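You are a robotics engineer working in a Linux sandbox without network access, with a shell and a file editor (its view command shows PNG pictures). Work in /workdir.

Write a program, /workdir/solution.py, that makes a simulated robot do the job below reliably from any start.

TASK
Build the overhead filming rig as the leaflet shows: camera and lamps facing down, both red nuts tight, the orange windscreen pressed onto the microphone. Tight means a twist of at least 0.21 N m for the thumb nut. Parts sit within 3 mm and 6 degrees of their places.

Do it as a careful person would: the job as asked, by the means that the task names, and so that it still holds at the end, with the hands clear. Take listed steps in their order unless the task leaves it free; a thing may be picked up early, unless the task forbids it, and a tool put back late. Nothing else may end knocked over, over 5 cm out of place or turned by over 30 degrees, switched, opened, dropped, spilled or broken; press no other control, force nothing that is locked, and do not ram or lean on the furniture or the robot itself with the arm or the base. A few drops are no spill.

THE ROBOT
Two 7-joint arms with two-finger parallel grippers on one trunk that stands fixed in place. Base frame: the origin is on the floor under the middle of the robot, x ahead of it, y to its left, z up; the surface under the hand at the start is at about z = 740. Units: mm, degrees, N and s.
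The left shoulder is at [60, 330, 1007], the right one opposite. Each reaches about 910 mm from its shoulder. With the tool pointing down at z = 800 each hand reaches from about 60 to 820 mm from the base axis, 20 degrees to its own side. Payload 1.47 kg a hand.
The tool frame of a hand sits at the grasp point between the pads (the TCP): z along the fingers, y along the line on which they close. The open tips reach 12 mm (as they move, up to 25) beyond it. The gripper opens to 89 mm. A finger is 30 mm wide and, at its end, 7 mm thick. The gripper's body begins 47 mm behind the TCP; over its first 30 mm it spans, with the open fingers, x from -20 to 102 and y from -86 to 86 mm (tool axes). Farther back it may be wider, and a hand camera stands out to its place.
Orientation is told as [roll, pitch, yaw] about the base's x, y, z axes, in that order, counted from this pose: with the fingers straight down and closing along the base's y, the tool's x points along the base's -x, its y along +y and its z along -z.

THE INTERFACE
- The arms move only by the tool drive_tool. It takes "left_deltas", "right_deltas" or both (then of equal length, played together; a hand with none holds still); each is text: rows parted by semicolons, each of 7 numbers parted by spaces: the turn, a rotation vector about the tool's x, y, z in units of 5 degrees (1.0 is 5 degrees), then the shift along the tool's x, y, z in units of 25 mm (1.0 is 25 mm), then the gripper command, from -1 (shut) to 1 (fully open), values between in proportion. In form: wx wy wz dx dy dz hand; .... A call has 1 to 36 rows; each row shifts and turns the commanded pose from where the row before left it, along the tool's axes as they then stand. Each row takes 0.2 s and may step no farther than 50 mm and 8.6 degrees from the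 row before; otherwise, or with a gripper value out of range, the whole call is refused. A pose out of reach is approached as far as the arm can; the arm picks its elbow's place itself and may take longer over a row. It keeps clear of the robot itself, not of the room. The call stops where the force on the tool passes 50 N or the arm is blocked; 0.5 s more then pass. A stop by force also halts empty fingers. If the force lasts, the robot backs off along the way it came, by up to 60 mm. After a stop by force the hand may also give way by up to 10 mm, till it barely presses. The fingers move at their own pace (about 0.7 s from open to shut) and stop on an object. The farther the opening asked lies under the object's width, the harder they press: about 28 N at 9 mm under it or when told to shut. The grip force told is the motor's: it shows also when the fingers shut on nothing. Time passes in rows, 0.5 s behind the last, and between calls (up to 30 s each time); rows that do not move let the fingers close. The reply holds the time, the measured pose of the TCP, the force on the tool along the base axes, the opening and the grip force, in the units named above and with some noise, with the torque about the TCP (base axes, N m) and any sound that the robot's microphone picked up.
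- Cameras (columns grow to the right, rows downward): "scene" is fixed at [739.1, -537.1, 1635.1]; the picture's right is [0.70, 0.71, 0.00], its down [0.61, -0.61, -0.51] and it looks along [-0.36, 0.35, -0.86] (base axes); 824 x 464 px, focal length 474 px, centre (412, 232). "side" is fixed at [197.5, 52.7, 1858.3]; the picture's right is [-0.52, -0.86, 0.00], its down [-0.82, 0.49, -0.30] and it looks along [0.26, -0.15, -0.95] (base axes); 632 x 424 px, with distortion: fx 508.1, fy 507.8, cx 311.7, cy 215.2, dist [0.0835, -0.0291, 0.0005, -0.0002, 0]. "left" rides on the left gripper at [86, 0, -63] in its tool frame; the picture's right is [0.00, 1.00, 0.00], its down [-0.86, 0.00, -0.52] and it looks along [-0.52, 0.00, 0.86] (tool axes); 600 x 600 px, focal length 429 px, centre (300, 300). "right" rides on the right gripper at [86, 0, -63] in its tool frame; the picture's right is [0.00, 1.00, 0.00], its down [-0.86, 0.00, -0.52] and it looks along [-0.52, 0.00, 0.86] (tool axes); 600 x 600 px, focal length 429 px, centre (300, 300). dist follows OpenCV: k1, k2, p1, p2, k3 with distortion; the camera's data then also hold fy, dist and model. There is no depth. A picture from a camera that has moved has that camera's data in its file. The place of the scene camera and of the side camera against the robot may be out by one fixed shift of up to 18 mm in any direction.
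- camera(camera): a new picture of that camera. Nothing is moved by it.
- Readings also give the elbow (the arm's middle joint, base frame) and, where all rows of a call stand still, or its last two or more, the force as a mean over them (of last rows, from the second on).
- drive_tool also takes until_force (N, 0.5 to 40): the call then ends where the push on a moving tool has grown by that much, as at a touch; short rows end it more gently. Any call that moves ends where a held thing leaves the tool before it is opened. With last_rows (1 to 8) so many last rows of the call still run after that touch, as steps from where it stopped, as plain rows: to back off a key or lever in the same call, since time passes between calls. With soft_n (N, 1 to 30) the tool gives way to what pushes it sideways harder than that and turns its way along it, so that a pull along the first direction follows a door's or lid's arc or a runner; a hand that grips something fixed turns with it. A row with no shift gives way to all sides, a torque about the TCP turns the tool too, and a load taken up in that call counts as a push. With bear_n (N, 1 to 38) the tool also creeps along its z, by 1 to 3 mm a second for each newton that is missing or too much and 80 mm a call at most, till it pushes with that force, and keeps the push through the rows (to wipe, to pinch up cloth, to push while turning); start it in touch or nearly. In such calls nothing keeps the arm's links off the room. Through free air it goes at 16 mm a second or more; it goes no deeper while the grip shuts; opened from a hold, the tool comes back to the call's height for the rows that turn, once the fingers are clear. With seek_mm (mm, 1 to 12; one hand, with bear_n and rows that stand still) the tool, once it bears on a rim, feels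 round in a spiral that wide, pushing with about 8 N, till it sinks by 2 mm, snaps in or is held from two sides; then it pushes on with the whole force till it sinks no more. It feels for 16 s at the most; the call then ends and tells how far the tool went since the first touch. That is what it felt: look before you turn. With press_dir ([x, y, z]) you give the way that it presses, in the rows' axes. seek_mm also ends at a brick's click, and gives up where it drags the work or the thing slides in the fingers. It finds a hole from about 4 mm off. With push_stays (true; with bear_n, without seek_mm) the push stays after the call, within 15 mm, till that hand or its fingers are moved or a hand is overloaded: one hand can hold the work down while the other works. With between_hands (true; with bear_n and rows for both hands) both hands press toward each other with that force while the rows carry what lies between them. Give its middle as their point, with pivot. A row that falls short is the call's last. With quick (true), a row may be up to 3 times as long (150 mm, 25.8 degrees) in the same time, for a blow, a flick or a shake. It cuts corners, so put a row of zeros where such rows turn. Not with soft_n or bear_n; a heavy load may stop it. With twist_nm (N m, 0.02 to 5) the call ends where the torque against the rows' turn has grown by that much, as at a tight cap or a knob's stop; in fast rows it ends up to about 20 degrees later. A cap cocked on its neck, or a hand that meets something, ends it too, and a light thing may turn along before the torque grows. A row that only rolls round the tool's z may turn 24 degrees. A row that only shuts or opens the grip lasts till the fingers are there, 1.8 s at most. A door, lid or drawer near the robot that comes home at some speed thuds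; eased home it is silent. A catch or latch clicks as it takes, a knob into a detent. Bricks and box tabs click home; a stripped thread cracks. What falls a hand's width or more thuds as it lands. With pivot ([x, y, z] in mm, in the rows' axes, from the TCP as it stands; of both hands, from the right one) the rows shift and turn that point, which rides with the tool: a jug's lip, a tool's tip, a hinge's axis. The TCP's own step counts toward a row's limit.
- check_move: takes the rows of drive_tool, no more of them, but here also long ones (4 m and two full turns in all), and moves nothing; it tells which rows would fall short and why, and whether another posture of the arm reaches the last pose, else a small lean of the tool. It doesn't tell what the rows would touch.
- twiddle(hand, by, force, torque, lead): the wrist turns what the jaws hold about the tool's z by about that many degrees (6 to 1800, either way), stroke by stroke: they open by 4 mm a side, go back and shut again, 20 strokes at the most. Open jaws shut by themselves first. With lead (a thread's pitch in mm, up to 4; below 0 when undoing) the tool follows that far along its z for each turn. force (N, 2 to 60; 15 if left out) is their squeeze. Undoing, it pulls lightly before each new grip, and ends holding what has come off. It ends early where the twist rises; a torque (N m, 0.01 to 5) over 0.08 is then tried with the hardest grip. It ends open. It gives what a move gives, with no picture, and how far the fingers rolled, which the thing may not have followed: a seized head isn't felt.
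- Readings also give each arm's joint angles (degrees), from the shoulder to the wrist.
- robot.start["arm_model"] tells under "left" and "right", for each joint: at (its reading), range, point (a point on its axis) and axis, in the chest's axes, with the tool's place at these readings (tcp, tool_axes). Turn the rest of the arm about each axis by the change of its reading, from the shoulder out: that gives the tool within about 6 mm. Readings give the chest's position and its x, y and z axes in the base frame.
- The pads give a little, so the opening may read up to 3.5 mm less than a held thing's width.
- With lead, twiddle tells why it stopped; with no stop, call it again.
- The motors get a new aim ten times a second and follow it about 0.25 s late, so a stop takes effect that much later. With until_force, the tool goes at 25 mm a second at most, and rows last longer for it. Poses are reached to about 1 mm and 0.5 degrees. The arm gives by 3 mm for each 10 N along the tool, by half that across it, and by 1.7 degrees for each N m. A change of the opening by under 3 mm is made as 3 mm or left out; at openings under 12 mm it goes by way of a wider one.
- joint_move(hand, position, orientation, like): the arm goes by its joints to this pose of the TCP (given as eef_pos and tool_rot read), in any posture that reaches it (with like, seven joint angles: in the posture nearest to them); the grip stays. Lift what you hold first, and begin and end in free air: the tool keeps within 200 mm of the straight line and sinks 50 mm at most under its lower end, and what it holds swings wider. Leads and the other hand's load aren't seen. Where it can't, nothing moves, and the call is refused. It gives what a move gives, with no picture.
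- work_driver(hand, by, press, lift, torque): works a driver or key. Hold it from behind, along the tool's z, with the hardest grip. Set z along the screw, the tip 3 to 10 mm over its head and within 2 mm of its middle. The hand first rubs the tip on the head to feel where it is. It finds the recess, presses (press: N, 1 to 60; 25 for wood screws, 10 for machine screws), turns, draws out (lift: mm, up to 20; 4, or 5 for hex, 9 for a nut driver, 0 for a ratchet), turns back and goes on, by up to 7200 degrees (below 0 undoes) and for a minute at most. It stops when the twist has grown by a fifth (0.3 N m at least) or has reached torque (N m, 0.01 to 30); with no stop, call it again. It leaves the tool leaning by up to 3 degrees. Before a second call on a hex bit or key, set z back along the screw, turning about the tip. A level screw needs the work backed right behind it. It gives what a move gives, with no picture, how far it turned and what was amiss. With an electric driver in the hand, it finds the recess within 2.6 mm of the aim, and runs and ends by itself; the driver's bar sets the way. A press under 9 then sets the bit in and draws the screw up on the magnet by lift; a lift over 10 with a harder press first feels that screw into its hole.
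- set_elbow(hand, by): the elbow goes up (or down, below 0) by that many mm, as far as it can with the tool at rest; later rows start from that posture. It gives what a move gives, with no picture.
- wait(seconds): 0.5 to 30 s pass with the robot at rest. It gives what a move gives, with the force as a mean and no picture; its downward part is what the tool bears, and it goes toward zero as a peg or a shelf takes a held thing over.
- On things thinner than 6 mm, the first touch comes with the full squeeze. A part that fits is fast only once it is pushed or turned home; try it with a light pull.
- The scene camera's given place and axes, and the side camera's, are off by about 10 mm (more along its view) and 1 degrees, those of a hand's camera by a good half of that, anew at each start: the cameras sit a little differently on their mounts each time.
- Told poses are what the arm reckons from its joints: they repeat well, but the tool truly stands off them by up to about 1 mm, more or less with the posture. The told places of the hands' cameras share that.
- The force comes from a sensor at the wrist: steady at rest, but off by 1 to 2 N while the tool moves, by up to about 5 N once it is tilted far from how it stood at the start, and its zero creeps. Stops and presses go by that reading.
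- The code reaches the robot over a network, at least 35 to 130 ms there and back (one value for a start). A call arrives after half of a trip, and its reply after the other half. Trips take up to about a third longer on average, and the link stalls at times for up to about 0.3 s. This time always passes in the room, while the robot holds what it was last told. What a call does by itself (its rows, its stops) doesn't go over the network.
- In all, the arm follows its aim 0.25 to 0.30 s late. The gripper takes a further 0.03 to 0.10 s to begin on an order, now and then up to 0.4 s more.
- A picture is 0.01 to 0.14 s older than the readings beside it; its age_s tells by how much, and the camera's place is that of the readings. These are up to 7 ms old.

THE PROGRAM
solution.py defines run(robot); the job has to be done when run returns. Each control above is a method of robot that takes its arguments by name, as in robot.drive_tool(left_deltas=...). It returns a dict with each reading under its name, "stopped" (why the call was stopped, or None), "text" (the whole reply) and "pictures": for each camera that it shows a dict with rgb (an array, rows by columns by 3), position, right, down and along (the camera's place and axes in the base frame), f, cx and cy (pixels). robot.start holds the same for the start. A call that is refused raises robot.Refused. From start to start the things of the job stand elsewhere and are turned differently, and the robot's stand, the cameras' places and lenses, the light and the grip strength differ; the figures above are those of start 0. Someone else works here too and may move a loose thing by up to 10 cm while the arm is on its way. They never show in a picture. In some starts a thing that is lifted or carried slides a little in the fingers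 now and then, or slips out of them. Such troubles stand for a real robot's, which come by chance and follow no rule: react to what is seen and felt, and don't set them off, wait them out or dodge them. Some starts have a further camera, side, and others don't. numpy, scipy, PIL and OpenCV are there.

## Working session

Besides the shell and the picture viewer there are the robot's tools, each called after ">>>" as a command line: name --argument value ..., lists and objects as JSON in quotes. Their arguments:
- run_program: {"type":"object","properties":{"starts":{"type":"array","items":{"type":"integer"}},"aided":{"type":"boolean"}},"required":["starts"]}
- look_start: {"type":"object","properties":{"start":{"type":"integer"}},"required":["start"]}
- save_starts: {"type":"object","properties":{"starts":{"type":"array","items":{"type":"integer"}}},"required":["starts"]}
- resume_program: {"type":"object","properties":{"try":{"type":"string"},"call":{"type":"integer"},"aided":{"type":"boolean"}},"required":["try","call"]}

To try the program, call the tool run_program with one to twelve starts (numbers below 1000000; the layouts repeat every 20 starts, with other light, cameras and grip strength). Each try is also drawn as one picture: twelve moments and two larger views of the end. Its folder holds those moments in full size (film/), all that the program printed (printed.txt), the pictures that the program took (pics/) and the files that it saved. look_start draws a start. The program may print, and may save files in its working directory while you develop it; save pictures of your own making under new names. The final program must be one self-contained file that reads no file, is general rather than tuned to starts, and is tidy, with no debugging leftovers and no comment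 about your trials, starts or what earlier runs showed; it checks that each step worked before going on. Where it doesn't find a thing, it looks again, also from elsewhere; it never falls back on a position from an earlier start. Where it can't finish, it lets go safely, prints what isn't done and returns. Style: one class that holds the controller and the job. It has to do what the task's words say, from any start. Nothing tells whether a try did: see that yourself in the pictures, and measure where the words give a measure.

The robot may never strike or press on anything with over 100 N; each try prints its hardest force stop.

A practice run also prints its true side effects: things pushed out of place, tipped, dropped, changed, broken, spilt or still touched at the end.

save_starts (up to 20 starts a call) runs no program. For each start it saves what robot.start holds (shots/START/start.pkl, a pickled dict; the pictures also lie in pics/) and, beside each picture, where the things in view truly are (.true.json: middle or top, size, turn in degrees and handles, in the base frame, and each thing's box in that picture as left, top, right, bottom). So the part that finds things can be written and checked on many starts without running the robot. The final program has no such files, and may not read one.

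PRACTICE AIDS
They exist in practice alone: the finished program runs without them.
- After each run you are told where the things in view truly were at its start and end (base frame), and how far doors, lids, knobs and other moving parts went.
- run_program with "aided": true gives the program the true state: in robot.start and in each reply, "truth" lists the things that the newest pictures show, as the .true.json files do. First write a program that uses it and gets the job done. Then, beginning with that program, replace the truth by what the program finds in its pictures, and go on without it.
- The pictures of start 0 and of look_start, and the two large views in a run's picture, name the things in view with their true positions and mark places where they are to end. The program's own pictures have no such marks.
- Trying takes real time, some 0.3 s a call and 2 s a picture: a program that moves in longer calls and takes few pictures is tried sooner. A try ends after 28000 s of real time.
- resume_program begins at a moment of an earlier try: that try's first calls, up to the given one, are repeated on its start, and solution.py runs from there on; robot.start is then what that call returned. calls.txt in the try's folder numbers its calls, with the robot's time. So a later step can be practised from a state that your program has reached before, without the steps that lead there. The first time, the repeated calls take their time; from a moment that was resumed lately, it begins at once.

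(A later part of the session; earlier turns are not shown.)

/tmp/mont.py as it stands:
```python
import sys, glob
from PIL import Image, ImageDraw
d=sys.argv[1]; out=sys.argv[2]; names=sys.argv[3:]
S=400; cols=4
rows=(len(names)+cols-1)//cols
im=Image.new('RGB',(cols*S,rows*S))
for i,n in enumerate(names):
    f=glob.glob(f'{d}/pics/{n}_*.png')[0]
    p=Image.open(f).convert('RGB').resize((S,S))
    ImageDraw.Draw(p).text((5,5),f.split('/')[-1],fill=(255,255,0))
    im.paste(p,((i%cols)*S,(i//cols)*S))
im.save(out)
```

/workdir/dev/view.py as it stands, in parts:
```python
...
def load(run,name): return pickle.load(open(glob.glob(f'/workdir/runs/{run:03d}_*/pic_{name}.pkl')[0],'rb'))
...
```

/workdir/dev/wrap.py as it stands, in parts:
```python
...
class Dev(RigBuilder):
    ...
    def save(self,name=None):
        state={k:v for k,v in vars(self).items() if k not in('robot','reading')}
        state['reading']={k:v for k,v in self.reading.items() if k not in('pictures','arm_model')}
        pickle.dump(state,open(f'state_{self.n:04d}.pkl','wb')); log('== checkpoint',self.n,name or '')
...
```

```bash
cd /workdir; sed -n 200,407p src/a_geometry.py; cat dev/wrap.py; cat dev/e10.py; cat dev/mk.py
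```

```text
def details(solid):
    """Points close together all over a solid, but for the bare top of a broad one."""
    points = skin([solid], 2.5)
    return points[(np.abs(points - solid.centre) > solid.half - 5)[:, :2].any(1) | (solid.half[0] < 100)]


def shape(solids, period, level, edges=(), stripes=(), tint=(0.02, -0.05), light=(-9, 9), proof=0.48):
    """A model of a thing.

    period: the turn about z that leaves it as it was, 0 if any does. level: the height of the
    edges by which it is searched for. tint and light: its colour, as tints() gives it.
    proof: the share of its edges that a picture must confirm.
    """
    edges = np.vstack([edge for solid in solids if solid.drawn for edge in sharp_edges(solid)] + list(edges))
    stripes = np.vstack([np.empty((0, 6)), *stripes])
    lines, surface = np.vstack([edges, stripes]), skin(solids, 6.0)
    low, high = surface.min(0), surface.max(0)
    return Record(solids=solids, period=period, edges=edges, stripes=stripes, tint=tint, light=light, proof=proof,
                  plan=lines[np.abs(lines[:, 2] - level) < 0.01], surface=surface, fine=skin(solids, 2.5),
                  details=np.vstack([lines[:, :3], *map(details, solids)]),
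                  middle=(low + high) / 2, half=(high - low) / 2)


def tray(fittings):
    walls = [box(120, 165, 0, 4, drawn=False), box(120, 165, 0, 16, hole=(116, 161), drawn=False)]
    return shape(walls + fittings, 360, 16, [rectangle(119, 164, 16)], proof=0.33)


SHAPES = {
    "plate": shape(
        [box(150, 100, -16, 0, drawn=False),
         box(16.4, 16.4, 0, 32, 125, 25, (10.3, 10.3), False),
         box(16.4, 16.4, 0, 32, -125, 25, (10.3, 10.3), False),
         rod(12.9, 0, 24, 100, -70, 7.4, False), box(34.6, 14.6, 0, 16, -95, -70, (30.4, 10.4), False)],
        360, 0.3,
        [rectangle(16.4, 16.4, 32, 125, 25), rectangle(16.4, 16.4, 32, -125, 25),
         circle(12.9, 24, 100, -70), rectangle(34.6, 14.6, 16, -95, -70)],
        [rectangle(93.76, 52.25, 0.3, 0, 25), line((-7, 25, 0.3), (7, 25, 0.3)), line((0, 18, 0.3), (0, 32, 0.3))]),
    "frame tray": tray([box(15, 15, 4, 29, 85, 110, (11, 11)), box(15, 15, 4, 29, 20, 110, (11, 11)),
                        rod(12, 4, 24, 85, 20, 8), box(30, 4, 4, 14, -65, 100), box(30, 4, 4, 14, -65, -100)]),
    "camera tray": tray([box(22, 11, 4, 12, 60, -105, (19, 8)), rod(18, 4, 16, -55, -105, 14, False)]),
    "microphone": shape([rod(7, 1.5, 60.3), rod(9, 60.3, 63.1), rod(6, 63.1, 77.8), rod(4.5, 0, 80)], 0, 63.1,
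                        proof=0.33),
    "recorder": shape([box(29.5, 9.85, 1.5, 50.7), box(28.6, 8.9, 0, 52)], 180, 50.7,
                      [turned(mark, (90, 0, turn)) for turn in (0, 180)
                       for mark in (rectangle(15, 12, 9.85, -9, 32), circle(5.7, 9.85, 16, 32))], tint=(-0.47, -0.36)),
    "windscreen": shape([rod(13.6, 0, 25.4), rod(10, 20, 31.4), rod(5, 20, 34.4)], 0, 25.4, tint=(0.63, -0.82)),
    "post": shape([box(9.9, 9.9, 1.2, 160), rod(3.8, 160, 176.8), rod(3, 0, 178)], 90, 160),
    "bridge": shape([box(142.9, 26.8, 0, 8), box(34.5, 24.5, 8, 17.2, hole=(32.4, 22.4))], 180, 8,
                    [circle(r, 8, x) for x, r in ((-125, 4.6), (-70, 17.5), (0, 13.5), (70, 17.5), (125, 4.6))],
                    tint=(-0.55, 0.44)),
    "nut": shape([rod(14.6, 0.4, 15.1), rod(13.3, 0, 17)], 0, 17, [circle(5, 0), circle(3.6, 0)], tint=(0.95, -0.14)),
    "diffuser": shape([rod(16.9, 2, 16.2), rod(15.4, 0, 9), rod(21, 16.2, 25.2, hole=15.4)], 0, 25.2,
                      [circle(14, 23.7)], light=(0.45, 9)),
    "lamp": shape([rod(12.9, 1.5, 16.3), rod(11.4, 0, 20), rod(20, 16.3, 38.6), rod(18.9, 20, 40)], 0, 40,
                  stripes=[circle(20, z) for z in (22.4, 27.4, 32.4)], light=(-9, 0.45)),
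    "camera": shape([rod(12.5, 0, 12), box(29.8, 19.9, 12, 29.8), box(21.4, 10.4, 29.8, 42, hole=(18.7, 7.8))],
                    180, 42),
    "battery": shape([box(16.5, 6, 0, 30)], 180, 30, tint=(0.25, -1.0)),
}


def finger_reach(width):
    """How far the fingertips stand beyond the TCP at this opening."""
    return np.sqrt(55.0 ** 2 - (width / 2 - 9) ** 2) - 30.0


def finger_solids(width):
    tip, y = finger_reach(width), width / 2
    return [solid for s in (-1, 1) for solid in (
        box(15, 3.3, tip - 40, tip, y=s * (y + 3.3)),
        box(9, 3.5, tip - 40, tip - 9, y=s * (y + 10)),
        box(13, 10, tip - 56, tip - 38, y=s * (y + 10)))]


def body_solids(width):
    knuckle = 52 + 0.39 * width
    return [box(8, knuckle, -85, finger_reach(width) - 58), box(22, 50, -90, -46), box(36, 50, -150, -90),
            rod(50, -290, -150), box(18, 14, -97, -60, x=93), box(25, 6, -128, -85, x=58),
            box(14, 17, -118, -79, x=-43)]


def finger_edges(width):
    """The edges of the fingers that stand out against the background in the hand's camera."""
    tip, y = finger_reach(width) - 1.5, width / 2
    return np.vstack([edge for s in (-1, 1) for edge in (
        line((-12, s * y, tip), (12, s * y, tip)),
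        line((-14.5, s * y, tip - 3), (-14.5, s * y, tip - 28)),
        line((15, s * (y + 7.7), tip - 2), (15, s * (y + 7.7), tip - 12)),
        line((15, s * (y + 3), tip), (15, s * (y + 6), tip)))])


def make(kind, place):
    return Record(kind=kind, shape=SHAPES[kind], pose=place, base=None)


def middle_of(thing):
    return apply(thing.pose, thing.shape.middle)


def upper_side(thing):
    """Points on the faces of a thing that look up."""
    solids, points, up = thing.shape.solids, thing.shape.fine, thing.pose[2, :3]
    points = points[(distance(solids, points - 2 * up) < -1.1) & (distance(solids, points + 2 * up) > 1.1)]
    return apply(thing.pose, points[::len(points) // 200 + 1])


def room(points, scene, limit=40.0):
    """Distance from points to the nearest thing, up to limit."""
    nearest = np.full(len(points), limit)
    for thing in scene:
        local = apply(inverse(thing.pose), points)
        near = (np.abs(local - thing.shape.middle) < thing.shape.half + limit).all(1)
        nearest[near] = np.minimum(nearest[near], distance(thing.shape.solids, local[near]))
    return nearest


def ground(points, scene):
    """The points, each let down onto the table, a tray's floor, the plate or the bridge."""
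    landed = points * [1, 1, 0] + TABLE * UP
    for thing in scene:
        if thing.kind in SLABS:
            slab = thing.shape.solids[0]
            local = apply(inverse(thing.pose), points)
            over = (np.abs(local[..., :2]) < slab.half[:2]).all(-1) & (local[..., 2] > 0)
            landed[over, 2] = np.maximum(landed[over, 2], thing.pose[2, 3] + slab.centre[2] + slab.half[2])
    return landed


def resting(model, turn, spot):
    """The pose of a shape, turned like turn, with its middle over spot and its lowest point at spot's height."""
    offset = apply(turn, model.middle)
    offset[2] = apply(turn, model.surface)[:, 2].min()
    return shifted(turn, spot - offset)


def alike(model, place):
    """The poses that leave a shape just as it is at place."""
    return [place @ spin(turn) for turn in np.arange(0, 360, model.period or 15)]


def spun_towards(model, place, turn):
    """Of those poses, the one nearest to a spin by turn."""
    return place @ spin(turn - wrap(turn, model.period or 0.1))


def straight(start, goal, stride, swing=6.0):
    """Poses from start to goal, at most stride mm and swing degrees apart."""
    change = inverse(start) @ goal
    step = np.r_[change[:3, 3], Rotation.from_matrix(change[:3, :3]).as_rotvec(degrees=True)]
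    count = int(max(np.linalg.norm(step[:3]) / stride, np.linalg.norm(step[3:]) / swing)) + 1
    return [nudged(start, step * (k + 1) / count, start) for k in range(count)]


# ---------------------------------------------------------------- arms

def linkage(arm, joints):
    """For rows of joint angles: a point on each joint's axis, the axes and the tool's pose."""
    frames, points, axes = np.tile(arm.chest, (len(joints), 1, 1)), [], []
    for point, axis, turns in zip(arm.points, arm.axes, (joints - arm.at).T):
        points.append(frames[:, :3, :3] @ point + frames[:, :3, 3])
        axes.append(frames[:, :3, :3] @ axis)
        steps = np.tile(np.eye(4), (len(joints), 1, 1))
        steps[:, :3, :3] = Rotation.from_rotvec(np.outer(turns, axis), degrees=True).as_matrix()
        steps[:, :3, 3] = point - steps[:, :3, :3] @ point
        frames = frames @ steps
    return np.stack(points, 1), np.stack(axes, 1), frames @ arm.tool


def postures(arm, tools):
    """Joint angles with the elbow on top for tool poses, and their strain: infinite out of reach."""
    tools = np.array(tools)
    wrist = tools[:, :3, 3] - 200 * tools[:, :3, 2] - arm.shoulder
    bearing = np.degrees(np.arctan2(wrist[:, 1], wrist[:, 0]))
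    twist = wrap(np.degrees(np.arctan2(-tools[:, 0, 1], tools[:, 1, 1])) - 180 - bearing)
    joints = np.tile([0.0, 10, 0, 100, 0, 70, 0], (len(tools), 1))
    joints[:, 0], joints[:, 6] = -arm.side * bearing, arm.side * twist
    free = [0, 1, 3, 4, 5, 6]
    for _ in range(25):
        points, axes, reached = linkage(arm, joints)
        turn = Rotation.from_matrix(tools[:, :3, :3] @ reached[:, :3, :3].transpose(0, 2, 1)).as_rotvec()
        error = np.c_[tools[:, :3, 3] - reached[:, :3, 3], 200 * turn]
        if np.abs(error).max() < 0.02:
            break
        rates = np.dstack([np.cross(axes, reached[:, None, :3, 3] - points), 200 * axes])[:, free]
        step = np.linalg.solve(rates @ rates.transpose(0, 2, 1) + 20 * np.eye(6), rates @ error[..., None])[..., 0]
        joints[:, free] += np.degrees(step) / np.maximum(np.abs(step).max(1, keepdims=True) / 0.4, 1)
    slack = np.minimum(joints - JOINTS_LOW, JOINTS_HIGH - joints)
    strain = (np.maximum(1 - slack / JOINTS_EASY, 0) ** 2).sum(1)
    return joints, np.where((slack.min(1) > 0) & (np.abs(error).max(1) < 0.5), strain, np.inf)


def sweep(arm, waypoints):
    """Tool poses close together along straight lines in joint space."""
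    legs = [np.linspace(start, end, int(np.abs((end - start) * [1, 1, 1, 1, 0.6, 0.6, 0.4]).max() / 2.5) + 2)
            for start, end in zip(waypoints, waypoints[1:])]
    return linkage(arm, np.vstack(legs))[2]


def stages(arm, start, end):
    """Joint waypoints up to end, so close that the tool keeps near the straight line from each to the next."""
    middle = (start + end) / 2
    first, between, last = linkage(arm, np.array([start, middle, end]))[2][:, :3, 3]
    if np.linalg.norm(between - (first + last) / 2) < 45:
        return [end]
    return stages(arm, start, middle) + stages(arm, middle, end)


# ================================================================ development wrapper
import pickle, time, base64, zlib, traceback
np.set_printoptions(precision=1, suppress=True, linewidth=200)
def log(*a):
    with open('log.txt', 'a') as f: print(*a, file=f)
def brief(P): return f"{P[:3,3]} {Rotation.from_matrix(P[:3,:3]).as_euler('xyz',degrees=True)}"
def delta(A,B):
    D=inverse(A)@B; return f"d{D[:3,3]} r{Rotation.from_matrix(D[:3,:3]).as_rotvec(degrees=True)}"
_support = support
SCORES=[]
def support(thing, views, scene):
    s=_support(thing, views, scene); SCORES.append(round(float(s),2)); return s
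def slim(things): return [(t.kind,t.pose.copy()) for t in things if t.kind in SHAPES]
class Dev(RigBuilder):
    import random; rng=random.Random(0); n=0; pics=0; t_pick=0; last_short=None
    def call(self, control, **a):
        try: r=super().call(control, **a)
        except self.robot.Refused as e: log('REFUSED',control,e); raise
        except Setback as e: self.n+=1; self.note(control,a); log('DROP',e,'held for',round(self.reading['time']-self.t_pick,1),'s'); raise
        self.n+=1
        if not(control=='camera' or a=={'seconds':.5}): self.note(control,a)
        return r
    def pick(self,part,grasp):
        self.t_pick=self.reading['time']
        if not self.tossed and self.rng.random()<self.lift_chance:
            self.tossed=True; self.grip(part,grasp); h=self.rng.uniform(15,45); self.rise(h); self.held=None
            self.set_fingers(min(grasp.width+8,89)); self.rise(45-h+1); self.set_fingers(0); self.held=part
            log('TOSS',part.kind,'at lift',round(h)); self.save('toss'); self.call('wait',seconds=.5)
            self.rise(10); return self.check_hold(self.look())
        return super().pick(part,grasp)
    def set_fingers(self,w):
        super().set_fingers(w)
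        if w==0: self.t_pick=self.reading['time']
    def release(self,*a):
        log('held',round(self.reading['time']-self.t_pick,1),'s'); return super().release(*a)
    def note(self,control,a):
        l=self.reading; h=self.arm.hand
        o={k:v for k,v in a.items() if not k.endswith('deltas') and k not in('hand','like','position','orientation')}
        rows=sum(v.count(';')+1 for k,v in a.items() if k.endswith('deltas'))
        extra=''
        known=('left_','right_','chest','time:','left joints allow','right joints allow'); text=[t for t in l['text'].split('\n') if t and not t.startswith(known)]
        log(f"  #{self.n} t{l['time']} {h[0]} {control[:5]}{rows or ''} {o or ''} p{l[h+'_eef_pos']} {l[h+'_tool_rot']} e{self.tool()[:3,3]-(a.get('position') or self.arm.aim[:3,3])} F{l[h+'_contact_force']} T{l[h+'_ft_torque']} w{l[h+'_gripper_width']} J{[int(j) for j in l[h+'_joint angles']]}", *text)
    def look(self):
        v=super().look(); v.n=self.n
        ok,jpg=cv2.imencode('.png',self.reading['pictures'][self.arm.hand]['rgb'])
        pickle.dump(dict(png=jpg,view={k:x for k,x in vars(v).items() if k not in('image','field')},scene=slim(self.scene),held=self.held and (self.held.kind,self.held.in_hand),truth=self.reading.get('truth')),open(f'view_{self.n:04d}.pkl','wb'))
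        log(f'  #{self.n} picture'); return v
    def track(self, thing, views, *a, **k):
        b=thing.pose; SCORES.clear(); r=super().track(thing, views, *a, **k); log('track',thing.kind,r,SCORES,brief(thing.pose),'moved',thing.pose[:3,3]-b[:3,3],delta(b,thing.pose).split(' r')[1],self.err(thing)); return r
    def err(self,thing):
        T=[t for t in self.reading.get('truth') or [] if thing.kind.split()[-1] in t['name'].split()[-1]]
        if not T: return ''
        c=apply(thing.pose,thing.shape.middle); t=min(T,key=lambda t:np.linalg.norm(c-t['centre'])); return f"vs truth {c-t['centre']} tilt {lean(thing.pose):.0f}/{t['tilt']}"
    def check_hold(self, view):
        b=self.held.in_hand; SCORES.clear(); r=super().check_hold(view); log('hold',self.held.kind,SCORES[0],max(SCORES),delta(b,self.held.in_hand),self.err(self.held)); return r
    def upright(self,kind,views,centre):
        SCORES.clear()
        for th in super().upright(kind,views,centre):
            log('spot',kind,SCORES,brief(th.pose),self.err(th)); yield th
    def calibrate(self,h):
        b=self.arm.mount; super().calibrate(h); log('mount',delta(b,self.arm.mount),'plate',brief(self.plate.pose))
    def plan(self,part,seat):
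        t=time.process_time(); r=super().plan(part,seat); log('PLAN',part.kind,r and (r.hand,'w',r.grasp.width,'tilt',r.grasp.tilt),f'{time.process_time()-t:.1f}s'); return r
    def plan_righting(self,part):
        t=time.process_time(); m=super().plan_righting(part); sg=lambda T: np.sign(T[2,0])*(180-lean(T))
        log(f"RIGHT {part.kind} {m.hand[0]} w{m.grasp.width:.0f}/{m.grasp.opening:.0f} g{m.grasp.cost:.1f} {sg(part.pose@m.grasp.pose):.0f}>{sg(m.place@m.grasp.pose):.0f} lean {lean(part.pose):.0f}>{lean(m.place):.0f} at {m.place[:3,3]} {time.process_time()-t:.0f}s"); return m
    def examine(self,kind,spot,guesses=()):
        t=time.process_time(); n=self.n; SCORES.clear(); r=super().examine(kind,spot,guesses)
        pickle.dump(dict(kind=kind,spot=spot,guesses=list(guesses),first=n,last=self.n,found=r and self.scene[-1].pose,truth=self.reading.get('truth')),open(f'exam_{self.n:04d}.pkl','wb'))
        log('EXAM',self.n,kind,spot,r,SCORES[-2:],self.err(self.scene[-1]) if r else '',f'{time.process_time()-t:.0f}s'); return r
    def wring(self,*a):
        n=self.n; r=super().wring(*a); log(f'WRING {r:.2f} in {self.n-n-7}'); return r
    def route(self,goal):
        t=time.process_time(); r=super().route(goal); t=time.process_time()-t
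        if t>1.5: log(f'route {len(r)} rows {t:.1f}s')
        return r
    def shortfall(self,*a):
        r=super().shortfall(*a)
        if r!=self.last_short: log('SHORT',self.held.kind,round(r,1))
        self.last_short=r; return r
    def height_in_seat(self,part,seat):
        SCORES.clear(); r=super().height_in_seat(part,seat); log('SEAT',part.kind,r and round(r,1),SCORES,self.err(part)); return r
    def search(self,kind,home):
        self.call('camera',camera='scene'); log('LIES',kind,'last seen',self.last_seen,[(t['centre'],t['tilt']) for t in self.reading.get('truth') or [] if t['name'].endswith(kind)])
        return super().search(kind,home)
    def advance(self,*a):
        try: return super().advance(*a)
        except Setback as e: log('SETBACK',e); raise
    chance=0; lift_chance=0; tossed=False
    def bring(self,seat):
        if not self.tossed and self.rng.random()<self.chance*(.5 if self.held.kind=='bridge' else 1): self.tossed=True; self.toss(seat)
        return super().bring(seat)
    def toss(self,seat):
        part,arm=self.held,self.arm; lift=FITS[part.kind][0]+28
        way=[arm.aim]+self.route(shifted(self.handiest(part,seat_pose(seat),part.grasp,lift)@part.grasp.pose,lift*UP)); path=sweep(arm,postures(arm,way)[0])
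        dist=np.r_[0,np.cumsum(np.linalg.norm(np.diff(path[:,:3,3],axis=0),axis=1))]
        k=int(np.clip(np.searchsorted(dist,self.rng.uniform(-.2,1)*dist[-1]),2,len(path)-3))
        self.drive(path[:k-2]); self.held=None; rows=[]
        for i,g in enumerate(path[k-2:k+3]):
            st=inverse(arm.aim)@g; arm.aim=g
            if i==1: arm.opening=min(part.grasp.width+14,89)
            rows.append(" ".join(f"{x:.5f}" for x in (*Rotation.from_matrix(st[:3,:3]).as_rotvec(degrees=True)/5,*st[:3,3]/25,2*arm.opening/OPEN-1)))
        self.call('drive_tool',**{f'{arm.hand}_deltas':'; '.join(rows)}); arm.aim=self.tool(); self.call('wait',seconds=1); self.set_fingers(0)
        self.held=part; log('TOSS',part.kind,path[k][:3,3]); self.save('toss'); self.call('wait',seconds=.5)
    def fit(self,kind,*a):
        self.tossed=False; r=super().fit(kind,*a); self.save(kind); return r
    def save(self,name=None):
        state={k:v for k,v in vars(self).items() if k not in('robot','reading')}
        state['reading']={k:v for k,v in self.reading.items() if k not in('pictures','arm_model')}
        pickle.dump(state,open(f'state_{self.n:04d}.pkl','wb')); log('== checkpoint',self.n,name or '')
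    def restore(self,blob):
        vars(self).update(pickle.loads(zlib.decompress(base64.b64decode(blob))))
        for t in self.scene:
            if t.kind in SHAPES: t.shape=SHAPES[t.kind]
        if 'left_eef_pos' not in self.reading: self.call('wait',seconds=0.5)
    def all(self,kind): return [t for t in self.scene if t.kind==kind]
def experiment(d):
    d.survey(); plate=d.plate
    microphone = d.fit("microphone", [plate], (100, -70, 0)); d.fit("recorder", [plate], (-95, -70, 0)); d.fit("windscreen", [microphone], (0, 0, 63))
    posts = [d.fit("post", [plate], at) for at in d.far_first(plate, [(125, 25, 0), (-125, 25, 0)])]
    bridge = d.fit("bridge", posts, (0, 0, 160))
    for at in d.far_first(bridge, [(125, 0, 8), (-125, 0, 8)]): d.fit("nut", [bridge], at)
    log('END')
#!/usr/bin/env python3
"""mk.py EXPERIMENT [run call] -> solution.py ;  mk.py final"""
import sys,glob,pickle,zlib,base64
src='\n\n'.join(open(f).read() for f in sorted(glob.glob('/workdir/src/*.py')))
if sys.argv[1]!='final':
    blob=None
    if len(sys.argv)>2:
        st=pickle.load(open(glob.glob(f'/workdir/runs/{sys.argv[2]}*/state_{int(sys.argv[3]):04d}.pkl')[0],'rb'))
        for t in st['scene']:
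            if t.kind!='leaflet': t.shape=None
        blob=base64.b64encode(zlib.compress(pickle.dumps(st))).decode()
    src+=open('/workdir/dev/wrap.py').read()+f'\nSTATE={blob!r}\n'+open(f'/workdir/dev/{sys.argv[1]}.py').read()
    src+='''
def run(robot):
    if STATE:
        d=Dev.__new__(Dev); d.robot=robot; d.reading=robot.start; d.restore(STATE)
    else: d=Dev(robot)
    try: experiment(d)
    except Exception: log(traceback.format_exc()); print('EXC',traceback.format_exc().splitlines()[-1])
'''
open('/workdir/solution.py','w').write(src); compile(src,'s','exec')
```

```bash
cd /workdir; cp solution.py bak/final_2300.py; python3 dev/mk.py e10
```

```text
(no output)
```

>>> run_program --starts '[309,316,318,310]' --aided true

```text
start 309: the program ran to its end; ended at 719 s after 445 calls; force stops 0; side effects: none; picture: runs/041_start309/film.png
truly, at the start (base frame, mm): filming plate middle [444.0, 19.0, 764.0], turned -88.0 degrees; camera bridge middle [467.0, 441.0, 762.0], turned -157.0 degrees; square post middle [525.0, 301.0, 833.0], turned -92.0 degrees; lamp diffuser middle [403.0, -218.0, 756.0], turned -90.0 degrees; puck lamp middle [508.0, -218.0, 764.0], turned -90.0 degrees; square post middle [522.0, 236.0, 833.0], turned -92.0 degrees; lamp diffuser middle [403.0, -293.0, 756.0], turned -90.0 degrees; puck lamp middle [508.0, -293.0, 764.0], turned -90.0 degrees; video camera middle [303.0, -238.0, 765.0], turned -90.0 degrees; camera battery middle [303.0, -353.0, 759.0], turned -90.0 degrees; sound recorder middle [456.0, -368.0, 770.0], turned 0.0 degrees; microphone middle [432.0, 240.0, 784.0], turned -92.0 degrees; thumb nut middle [300.0, 315.0, 752.0], turned -92.0 degrees; thumb nut middle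 [298.0, 247.0, 752.0], turned -92.0 degrees; microphone windscreen middle [385.0, 307.0, 761.0], turned -92.0 degrees; camera tray middle [408.0, -293.0, 748.0], turned -90.0 degrees
truly, at the end (base frame, mm): filming plate middle [444.0, 19.0, 764.0], turned -88.0 degrees; camera bridge middle [471.0, 20.0, 925.0], turned -88.0 degrees; square post middle [466.0, 144.0, 845.0], turned -90.0 degrees; lamp diffuser middle [403.0, -218.0, 756.0], turned -90.0 degrees; puck lamp middle [508.0, -218.0, 764.0], turned -90.0 degrees; square post middle [473.0, -105.0, 845.0], turned -90.0 degrees; lamp diffuser middle [403.0, -293.0, 756.0], turned -90.0 degrees; puck lamp middle [508.0, -293.0, 764.0], turned -90.0 degrees; video camera middle [303.0, -238.0, 765.0], turned -90.0 degrees; camera battery middle [303.0, -353.0, 759.0], turned -90.0 degrees; sound recorder middle [371.0, 112.0, 782.0], turned 91.0 degrees; microphone middle [376.0, -83.0, 796.0], turned -26.0 degrees; thumb nut middle [467.0, 144.0, 932.0], turned -49.0 degrees; thumb nut middle [473.0, -105.0, 932.0], turned -153.0 degrees; microphone windscreen middle [376.0, -83.0, 836.0], turned -151.0 degrees; frame tray middle [416.0, 325.0, 754.0], turned -92.0 degrees
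Trying again, as the windscreen is no longer where it was.

start 316: the program ran to its end; ended at 795 s after 479 calls; force stops 0; side effects: none; picture: runs/041_start316/film.png
truly, at the start (base frame, mm): filming plate middle [512.0, 66.0, 764.0], turned -86.0 degrees; camera bridge middle [508.0, 504.0, 763.0], turned 179.0 degrees; square post middle [560.0, 378.0, 833.0], turned -82.0 degrees; lamp diffuser middle [453.0, -168.0, 756.0], turned -90.0 degrees; puck lamp middle [558.0, -168.0, 764.0], turned -90.0 degrees; square post middle [569.0, 314.0, 833.0], turned -82.0 degrees; lamp diffuser middle [453.0, -243.0, 756.0], turned -90.0 degrees; puck lamp middle [558.0, -243.0, 764.0], turned -90.0 degrees; video camera middle [353.0, -188.0, 765.0], turned -90.0 degrees; camera battery middle [353.0, -303.0, 759.0], turned -90.0 degrees; sound recorder middle [506.0, -318.0, 770.0], turned 0.0 degrees; microphone middle [480.0, 301.0, 784.0], turned -82.0 degrees; thumb nut middle [336.0, 351.0, 752.0], turned -82.0 degrees; thumb nut middle [346.0, 284.0, 752.0], turned -82.0 degrees; microphone windscreen middle [421.0, 358.0, 761.0], turned -82.0 degrees; camera tray middle [458.0, -243.0, 748.0], turned -90.0 degrees
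truly, at the end (base frame, mm): filming plate middle [512.0, 66.0, 764.0], turned -86.0 degrees; camera bridge middle [537.0, 68.0, 924.0], turned 94.0 degrees; square post middle [528.0, 193.0, 845.0], turned -177.0 degrees; lamp diffuser middle [453.0, -168.0, 756.0], turned -90.0 degrees; puck lamp middle [558.0, -168.0, 764.0], turned -90.0 degrees; square post middle [546.0, -56.0, 845.0], turned 3.0 degrees; lamp diffuser middle [453.0, -243.0, 756.0], turned -90.0 degrees; puck lamp middle [558.0, -243.0, 764.0], turned -90.0 degrees; video camera middle [353.0, -188.0, 765.0], turned -90.0 degrees; camera battery middle [353.0, -303.0, 759.0], turned -90.0 degrees; sound recorder middle [435.0, 156.0, 782.0], turned 94.0 degrees; microphone middle [449.0, -38.0, 796.0], turned -26.0 degrees; thumb nut middle [529.0, 193.0, 932.0], turned -48.0 degrees; thumb nut middle [546.0, -56.0, 932.0], turned 123.0 degrees; microphone windscreen middle [449.0, -38.0, 836.0], turned -93.0 degrees; frame tray middle [448.0, 382.0, 754.0], turned -82.0 degrees
Trying again, as the post slipped in the fingers.

start 318: the program ran to its end; ended at 853 s after 536 calls; force stops 0; side effects: none; picture: runs/041_start318/film.png
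truly, at the start (base frame, mm): filming plate middle [652.0, 74.0, 764.0], turned 7.0 degrees; camera bridge middle [575.0, 453.0, 763.0], turned 178.0 degrees; square post middle [727.0, 320.0, 833.0], turned -90.0 degrees; lamp diffuser middle [594.0, -254.0, 756.0], turned -88.0 degrees; puck lamp middle [698.0, -250.0, 764.0], turned -88.0 degrees; square post middle [727.0, 255.0, 833.0], turned -90.0 degrees; lamp diffuser middle [596.0, -329.0, 756.0], turned -88.0 degrees; puck lamp middle [701.0, -325.0, 764.0], turned -88.0 degrees; video camera middle [494.0, -277.0, 765.0], turned -88.0 degrees; camera battery middle [498.0, -392.0, 759.0], turned -88.0 degrees; sound recorder middle [651.0, -402.0, 770.0], turned 2.0 degrees; microphone middle [637.0, 256.0, 784.0], turned -90.0 degrees; thumb nut middle [502.0, 327.0, 752.0], turned -90.0 degrees; thumb nut middle [502.0, 259.0, 752.0], turned -90.0 degrees; microphone windscreen middle [587.0, 321.0, 761.0], turned -90.0 degrees; camera tray middle [601.0, -328.0, 748.0], turned -88.0 degrees
truly, at the end (base frame, mm): filming plate middle [652.0, 74.0, 764.0], turned 7.0 degrees; camera bridge middle [650.0, 99.0, 924.0], turned 7.0 degrees; square post middle [525.0, 84.0, 845.0], turned -175.0 degrees; lamp diffuser middle [594.0, -254.0, 756.0], turned -88.0 degrees; puck lamp middle [698.0, -250.0, 764.0], turned -88.0 degrees; square post middle [773.0, 114.0, 845.0], turned -84.0 degrees; lamp diffuser middle [596.0, -329.0, 756.0], turned -88.0 degrees; puck lamp middle [701.0, -325.0, 764.0], turned -88.0 degrees; video camera middle [494.0, -277.0, 765.0], turned -88.0 degrees; camera battery middle [498.0, -392.0, 759.0], turned -88.0 degrees; sound recorder middle [567.0, -7.0, 782.0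], turned 7.0 degrees; microphone middle [760.0, 17.0, 796.0], turned -53.0 degrees; thumb nut middle [525.0, 84.0, 932.0], turned -71.0 degrees; thumb nut middle [773.0, 114.0, 932.0], turned -43.0 degrees; microphone windscreen middle [760.0, 17.0, 837.0], turned -67.0 degrees; frame tray middle [617.0, 341.0, 754.0], turned -90.0 degrees

start 310: the program ran to its end; ended at 784 s after 464 calls; force stops 0; side effects: none; picture: runs/041_start310/film.png
truly, at the start (base frame, mm): filming plate middle [624.0, 115.0, 764.0], turned -179.0 degrees; camera bridge middle [586.0, 502.0, 764.0], turned -9.0 degrees; square post middle [599.0, 378.0, 833.0], turned -92.0 degrees; lamp diffuser middle [487.0, -187.0, 756.0], turned -87.0 degrees; puck lamp middle [592.0, -182.0, 764.0], turned -87.0 degrees; square post middle [597.0, 313.0, 833.0], turned -92.0 degrees; lamp diffuser middle [491.0, -262.0, 756.0], turned -87.0 degrees; puck lamp middle [596.0, -257.0, 764.0], turned -87.0 degrees; video camera middle [388.0, -211.0, 765.0], turned -87.0 degrees; camera battery middle [393.0, -326.0, 759.0], turned -87.0 degrees; sound recorder middle [547.0, -334.0, 770.0], turned 3.0 degrees; microphone middle [507.0, 317.0, 784.0], turned -92.0 degrees; thumb nut middle [375.0, 392.0, 752.0], turned -92.0 degrees; thumb nut middle [372.0, 324.0, 752.0], turned -92.0 degrees; microphone windscreen middle [459.0, 384.0, 761.0], turned -92.0 degrees; camera tray middle [496.0, -262.0, 748.0], turned -87.0 degrees
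truly, at the end (base frame, mm): filming plate middle [623.0, 115.0, 764.0], turned -179.0 degrees; camera bridge middle [624.0, 90.0, 924.0], turned -179.0 degrees; square post middle [499.0, 87.0, 845.0], turned -91.0 degrees; lamp diffuser middle [487.0, -187.0, 756.0], turned -87.0 degrees; puck lamp middle [592.0, -182.0, 764.0], turned -87.0 degrees; square post middle [749.0, 92.0, 845.0], turned -90.0 degrees; lamp diffuser middle [491.0, -262.0, 756.0], turned -87.0 degrees; puck lamp middle [596.0, -257.0, 764.0], turned -87.0 degrees; video camera middle [388.0, -211.0, 765.0], turned -87.0 degrees; camera battery middle [393.0, -326.0, 759.0], turned -87.0 degrees; sound recorder middle [717.0, 187.0, 782.0], turned 1.0 degrees; microphone middle [522.0, 183.0, 796.0], turned -165.0 degrees; thumb nut middle [499.0, 87.0, 932.0], turned -107.0 degrees; thumb nut middle [749.0, 92.0, 932.0], turned 146.0 degrees; microphone windscreen middle [522.0, 183.0, 836.0], turned -180.0 degrees; frame tray middle [490.0, 402.0, 754.0], turned -92.0 degrees
```

```bash
cd /workdir; for s in 309 316 318 310; do echo == $s; grep -E "spot nut|PLAN nut|REFUSED|track nut|SETBACK" runs/041_start$s/log.txt | cut -c1-260; done; echo; grep -h REFUSED runs/0[2-4]*/log.txt | cut -c1-200 | sed 's/[-0-9.]\+/N/g' | sort | uniq -c | sort -rn | head
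```

```text
== 309
spot nut [0.79, 0.79, 0.78, 0.78, 0.17, 0.12, 0.0, 0.0] [299.5 315.9 744.3] [-0.  -0.  -0.1] vs truth [-0.5  0.9  0.8] tilt 0/0
spot nut [0.79, 0.79, 0.78, 0.78, 0.17, 0.12, 0.0, 0.0] [296.5 248.  744.3] [-0.  -0.  -0.5] vs truth [-1.5  1.   0.8] tilt 0/0
SETBACK the windscreen is no longer where it was
PLAN nut ('right', 'w', 28, 'tilt', 0) 1.2s
track nut True [0.33, 0.65] [298.1 246.8 743.8] [  0.1   0.1 -75.5] moved [ 1.5 -1.3 -0.5] [0.1 0.1 0. ] vs truth [ 0.1 -0.3  0.3] tilt 0/0
PLAN nut ('right', 'w', 28, 'tilt', 0) 1.1s
track nut True [0.64, 0.67] [300.1 315.4 744. ] [ -0.1   0.  164.9] moved [ 0.6 -0.5 -0.3] [-0.1  0.  -0. ] vs truth [0.1 0.4 0.5] tilt 0/0
== 316
spot nut [0.71, 0.67, 0.75, 0.7, 0.2, 0.26, 0.0, 0.0] [338.  351.3 744.6] [-0.  -0.  -0.1] vs truth [2.  0.3 1.1] tilt 0/0
spot nut [0.71, 0.67, 0.75, 0.7, 0.2, 0.26, 0.0, 0.0] [347.8 284.5 745.2] [-0.  -0.   1.4] vs truth [1.8 0.5 1.7] tilt 0/0
SETBACK the post slipped in the fingers
PLAN nut ('right', 'w', 28, 'tilt', 0) 1.6s
track nut True [0.11, 0.56] [345.4 284.1 743.7] [  0.4  -0.5 -43.6] moved [-2.3 -0.4 -1.5] [ 0.4 -0.5  0. ] vs truth [-0.7  0.1  0.2] tilt 1/0
PLAN nut ('left', 'w', 28, 'tilt', 0) 2.2s
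track nut True [0.55, 0.65] [336.6 351.2 743.9] [ -0.1   0.  104.9] moved [-1.4 -0.1 -0.7] [-0.1  0.   0. ] vs truth [0.6 0.2 0.4] tilt 0/0
== 318
spot nut [0.78, 0.7, 0.37, 0.27, 0.7, 0.17, 0.0, 0.0] [501.8 325.8 743.7] [ 0.  -0.  -0.4] vs truth [-0.2 -1.2  0.2] tilt 0/0
spot nut [0.78, 0.7, 0.37, 0.27, 0.7, 0.17, 0.0, 0.0] [501.1 257.9 744. ] [-0.  -0.  -0.8] vs truth [-0.9 -1.1  0.5] tilt 0/0
PLAN nut ('left', 'w', 28, 'tilt', 23) 1.9s
track nut True [0.51, 0.64] [501.3 258.7 744.1] [  0.2   0.2 104.2] moved [0.2 0.8 0.1] [0.2 0.2 0. ] vs truth [-0.7 -0.3  0.6] tilt 0/0
PLAN nut ('left', 'w', 28, 'tilt', 30) 1.0s
track nut True [0.56, 0.53] [773.  114.6 925.3] [  0.   -1.2 164.6] moved [-0.2  0.1  0. ] [-0.1  0.1  0. ] vs truth [0.2 0.5 1.8] tilt 1/0
PLAN nut ('left', 'w', 28, 'tilt', 0) 0.7s
track nut True [0.52, 0.64] [501.7 327.1 743.8] [  0.2   0.1 134.6] moved [-0.2  1.3  0.1] [ 0.2  0.1 -0. ] vs truth [-0.3  0.2  0.3] tilt 0/0
== 310
spot nut [0.74, 0.76, 0.74, 0.72, 0.3, 0.33, 0.0, 0.0] [374.4 392.6 744.4] [-0.  -0.   0.2] vs truth [-0.6  0.6  0.9] tilt 0/0
spot nut [0.74, 0.76, 0.74, 0.72, 0.3, 0.33, 0.0, 0.0] [371.5 324.7 744.4] [-0.   0.   0.5] vs truth [-0.5  0.7  0.9] tilt 0/0
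PLAN nut ('left', 'w', 28, 'tilt', 23) 2.1s
track nut True [0.46, 0.53] [372.  324.1 744.5] [  0.5  -0.5 -89.5] moved [ 0.6 -0.7  0.1] [ 0.5 -0.5 -0. ] vs truth [-0.   0.1  1. ] tilt 1/0
PLAN nut ('left', 'w', 28, 'tilt', 0) 1.5s
track nut True [0.61, 0.64] [374.5 392.2 744. ] [  -0.1    0.3 -179.8] moved [ 0.1 -0.5 -0.3] [-0.1  0.3 -0. ] vs truth [-0.5  0.1  0.5] tilt 0/0

     15 REFUSED joint_move it found no way there; nothing moved
```

```bash
cd /workdir; for s in 310 316 318; do echo == $s; cat runs/040_start$s/printed.txt; python3 - <<EOF
import json,glob
for f in sorted(glob.glob('runs/040_start$s/pics/*_[lr]*.json'), key=lambda f:int(f.split('/')[-1].split('_')[0]))[26:]:
    d=json.load(open(f)); print(f.split('/')[-1][:-5], [round(x) for x in d['position']], end='; ')
print()
EOF
done
```

```text
== 310
Trying again, as the nut is no longer where it was.
The rig is built.
160_left [546, 406, 875]; 165_left [556, 129, 955]; 174_left [570, 106, 954]; 179_left [661, 312, 1050]; 189_left [662, 312, 1022]; 194_left [790, 95, 1055]; 203_left [815, 94, 1061]; 208_left [687, 374, 1024]; 218_left [687, 375, 998]; 222_left [562, 90, 1031]; 231_left [588, 90, 1034]; 238_left [602, 596, 880]; 247_left [602, 596, 877]; 253_left [626, 26, 1051]; 261_left [628, 1, 1049]; 268_left [372, 377, 910]; 277_left [372, 378, 906]; 282_left [780, 88, 1083]; 433_left [801, 100, 1089]; 440_left [462, 392, 878]; 446_left [449, 450, 1270]; 449_left [445, 519, 1211]; 452_left [495, 321, 1212]; 456_left [500, 318, 933]; 459_left [452, 491, 930]; 462_left [485, 301, 892]; 465_left [422, 152, 890]; 473_right [353, 393, 893]; 482_right [353, 392, 888]; 486_right [473, 130, 1068]; 601_right [430, 117, 1071]; 608_right [522, -224, 925]; 617_right [523, -223, 920]; 622_right [716, 105, 1088];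 630_right [736, 118, 1088]; 636_right [512, -345, 893]; 646_right [513, -345, 888]; 650_right [605, 120, 1056]; 658_right [626, 135, 1056]; 664_right [628, -219, 927]; 673_right [629, -219, 922]; 677_right [717, 108, 1098]; 686_right [736, 121, 1100]; 690_right [720, 122, 1109]; 701_right [719, 121, 1109]; 705_right [720, 123, 1109]; 716_right [723, 126, 1108]; 722_right [617, -341, 896]; 732_right [619, -341, 890]; 737_right [520, 143, 1066]; 745_right [508, 164, 1067]; 753_left [393, -298, 908]; 762_left [393, -299, 901]; 767_left [688, 93, 1070]; 775_left [713, 92, 1073]; 781_left [396, -390, 915]; 790_left [397, -393, 907]; 795_left [669, 91, 1106]; 803_left [693, 91, 1110]; 
== 316
Trying again, as the fingers missed the nut on its stud.
Trying again, as the nut is no longer where it was.
Trying again, as the nut is no longer where it was.
Trying again, as the nut is no longer where it was.
Trying again, as the nut is no longer where it was.
The rig is built.
154_left [393, -104, 956]; 160_left [654, 326, 1025]; 170_left [654, 325, 999]; 173_left [550, -118, 1030]; 182_left [552, -144, 1038]; 189_left [646, 389, 1024]; 199_left [645, 389, 999]; 203_left [590, 198, 1031]; 212_left [615, 199, 1037]; 217_left [510, 599, 881]; 227_left [510, 596, 879]; 232_left [597, 73, 1054]; 241_left [621, 73, 1053]; 250_right [285, 344, 881]; 259_right [281, 343, 872]; 264_right [605, -37, 1053]; 358_right [470, -16, 1058]; 365_left [358, 268, 880]; 374_left [356, 268, 874]; 378_left [569, 239, 1052]; 384_left [587, 257, 1024]; 398_left [590, 255, 1068]; 404_left [641, 187, 1104]; 407_left [520, 307, 1102]; 410_left [502, 146, 1154]; 413_left [517, 70, 1097]; 417_left [495, 156, 1188]; 420_left [503, 264, 1188]; 423_left [631, 119, 1187]; 428_left [753, 240, 922]; 433_left [632, 360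, 922]; 437_left [704, 203, 978]; 440_left [736, 82, 922]; 446_left [651, 282, 914]; 452_left [520, 241, 1186]; 455_left [611, 318, 1188]; 458_left [737, 174, 1188]; 462_left [752, 240, 922]; 467_left [631, 361, 921]; 472_left [704, 205, 977]; 475_left [736, 81, 922]; 480_left [644, 283, 915]; 486_left [521, 241, 1186]; 490_left [610, 318, 1188]; 493_left [737, 174, 1187]; 497_left [752, 240, 922]; 502_left [632, 360, 922]; 506_left [704, 205, 977]; 509_left [736, 81, 922]; 515_left [646, 282, 915]; 521_left [520, 241, 1186]; 524_left [610, 318, 1188]; 527_left [737, 174, 1187]; 531_left [752, 240, 921]; 536_left [631, 361, 920]; 541_left [704, 204, 977]; 544_left [736, 82, 921]; 549_left [645, 282, 915]; 558_left [645, 282, 909]; 562_left [586, 428, 844]; 574_left [586, 378, 923]; 577_left [494, 510, 926]; 580_left [538, 415, 922]; 583_left [517, 249, 978]; 592_right [445, 371, 922]; 602_right [444, 372, 916]; 608_right [592, -426, 832]; 619_right [700, -311, 930]; 622_right [572, -180, 932]; 625_right [653, -297, 930]; 628_right [570, -438, 928]; 634_right [602, -362, 902]; 643_right [602, -360, 898]; 648_right [566, 205, 1076]; 765_right [500, 249, 1083]; 771_right [497, -242, 892]; 780_right [496, -242, 887]; 784_right [568, 53, 1056]; 793_right [581, 75, 1056]; 798_right [454, -167, 906]; 807_right [453, -167, 900]; 812_right [555, 184, 1068]; 820_right [567, 208, 1068]; 825_right [603, -241, 894]; 834_right [602, -242, 890]; 839_right [524, 56, 1065]; 847_right [515, 80, 1067]; 852_right [576, -169, 906]; 861_right [575, -169, 902]; 866_right [565, 176, 1079]; 874_right [581, 196, 1080]; 879_right [353, -101, 908]; 889_right [352, -101, 902]; 893_right [533, 129, 1072]; 901_right [533, 153, 1076]; 911_left [355, -388, 891]; 920_left [355, -390, 883]; 925_left [543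, 7, 1085]; 933_left [545, -17, 1088]; 
== 318
Trying again, as the nut is no longer where it was.
Trying again, as the nut is no longer where it was.
The rig is built.
156_left [800, -13, 977]; 161_left [776, 254, 1059]; 171_left [777, 255, 1032]; 176_left [798, 117, 1063]; 185_left [823, 120, 1070]; 190_left [812, 318, 1027]; 200_left [812, 320, 998]; 203_left [533, 23, 1030]; 212_left [536, -4, 1035]; 219_left [579, 546, 879]; 228_left [578, 545, 878]; 234_left [656, 39, 1052]; 243_left [660, 14, 1051]; 248_left [514, 209, 912]; 258_left [514, 210, 906]; 262_left [800, 110, 1085]; 420_left [825, 115, 1090]; 427_left [562, 265, 879]; 432_left [510, 320, 1200]; 435_left [510, 407, 1201]; 438_left [609, 252, 1200]; 442_left [652, 254, 932]; 445_left [523, 384, 933]; 448_left [600, 211, 930]; 451_left [521, 127, 989]; 458_left [523, 288, 924]; 463_left [500, 237, 1200]; 466_left [533, 335, 1201]; 469_left [631, 185, 1200]; 473_left [652, 254, 930]; 476_left [524, 384, 931]; 480_left [598, 211, 929]; 483_left [521, 128, 988]; 488_left [569, 186, 878]; 497_left [570, 186, 874]; 501_left [588, 74, 1053]; 579_left [493, 164, 1059]; 587_right [622, -283, 933]; 596_right [622, -282, 927]; 601_right [732, 118, 1096]; 609_right [751, 132, 1086]; 615_right [635, -395, 908]; 625_right [635, -394, 902]; 630_right [631, 83, 1071]; 638_right [657, 81, 1071]; 644_right [727, -278, 937]; 653_right [728, -280, 932]; 658_right [731, 118, 1109]; 666_right [752, 133, 1100]; 672_right [756, -378, 912]; 681_right [755, -379, 907]; 686_right [601, 138, 1082]; 695_right [609, 161, 1084]; 701_right [494, -229, 942]; 710_right [495, -226, 936]; 715_right [676, 105, 1106]; 723_right [700, 107, 1099]; 729_right [501, -446, 923]; 739_right [501, -444, 917]; 744_right [678, 104, 1118]; 752_right [704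, 107, 1111]; 
```

```bash
cd /workdir; python3 /tmp/mont.py runs/040_start316 v/m316.png 374 378 384 398 404 417 428 433 437 440 446 549 558 562 574 592 602 608 619 634 643 648; python3 - <<'EOF'
from PIL import Image
im=Image.open('/workdir/v/m316.png'); im.resize((im.width*4//5,im.height*4//5)).save('/workdir/v/m316.png')
EOF
python3 /tmp/mont.py runs/040_start318 v/m318.png 248 427 432 442 445 448 451 458 463 473 488 497; python3 /tmp/mont.py runs/040_start310 v/m310.png 268 440 446 473
```

```text
(no output)
```

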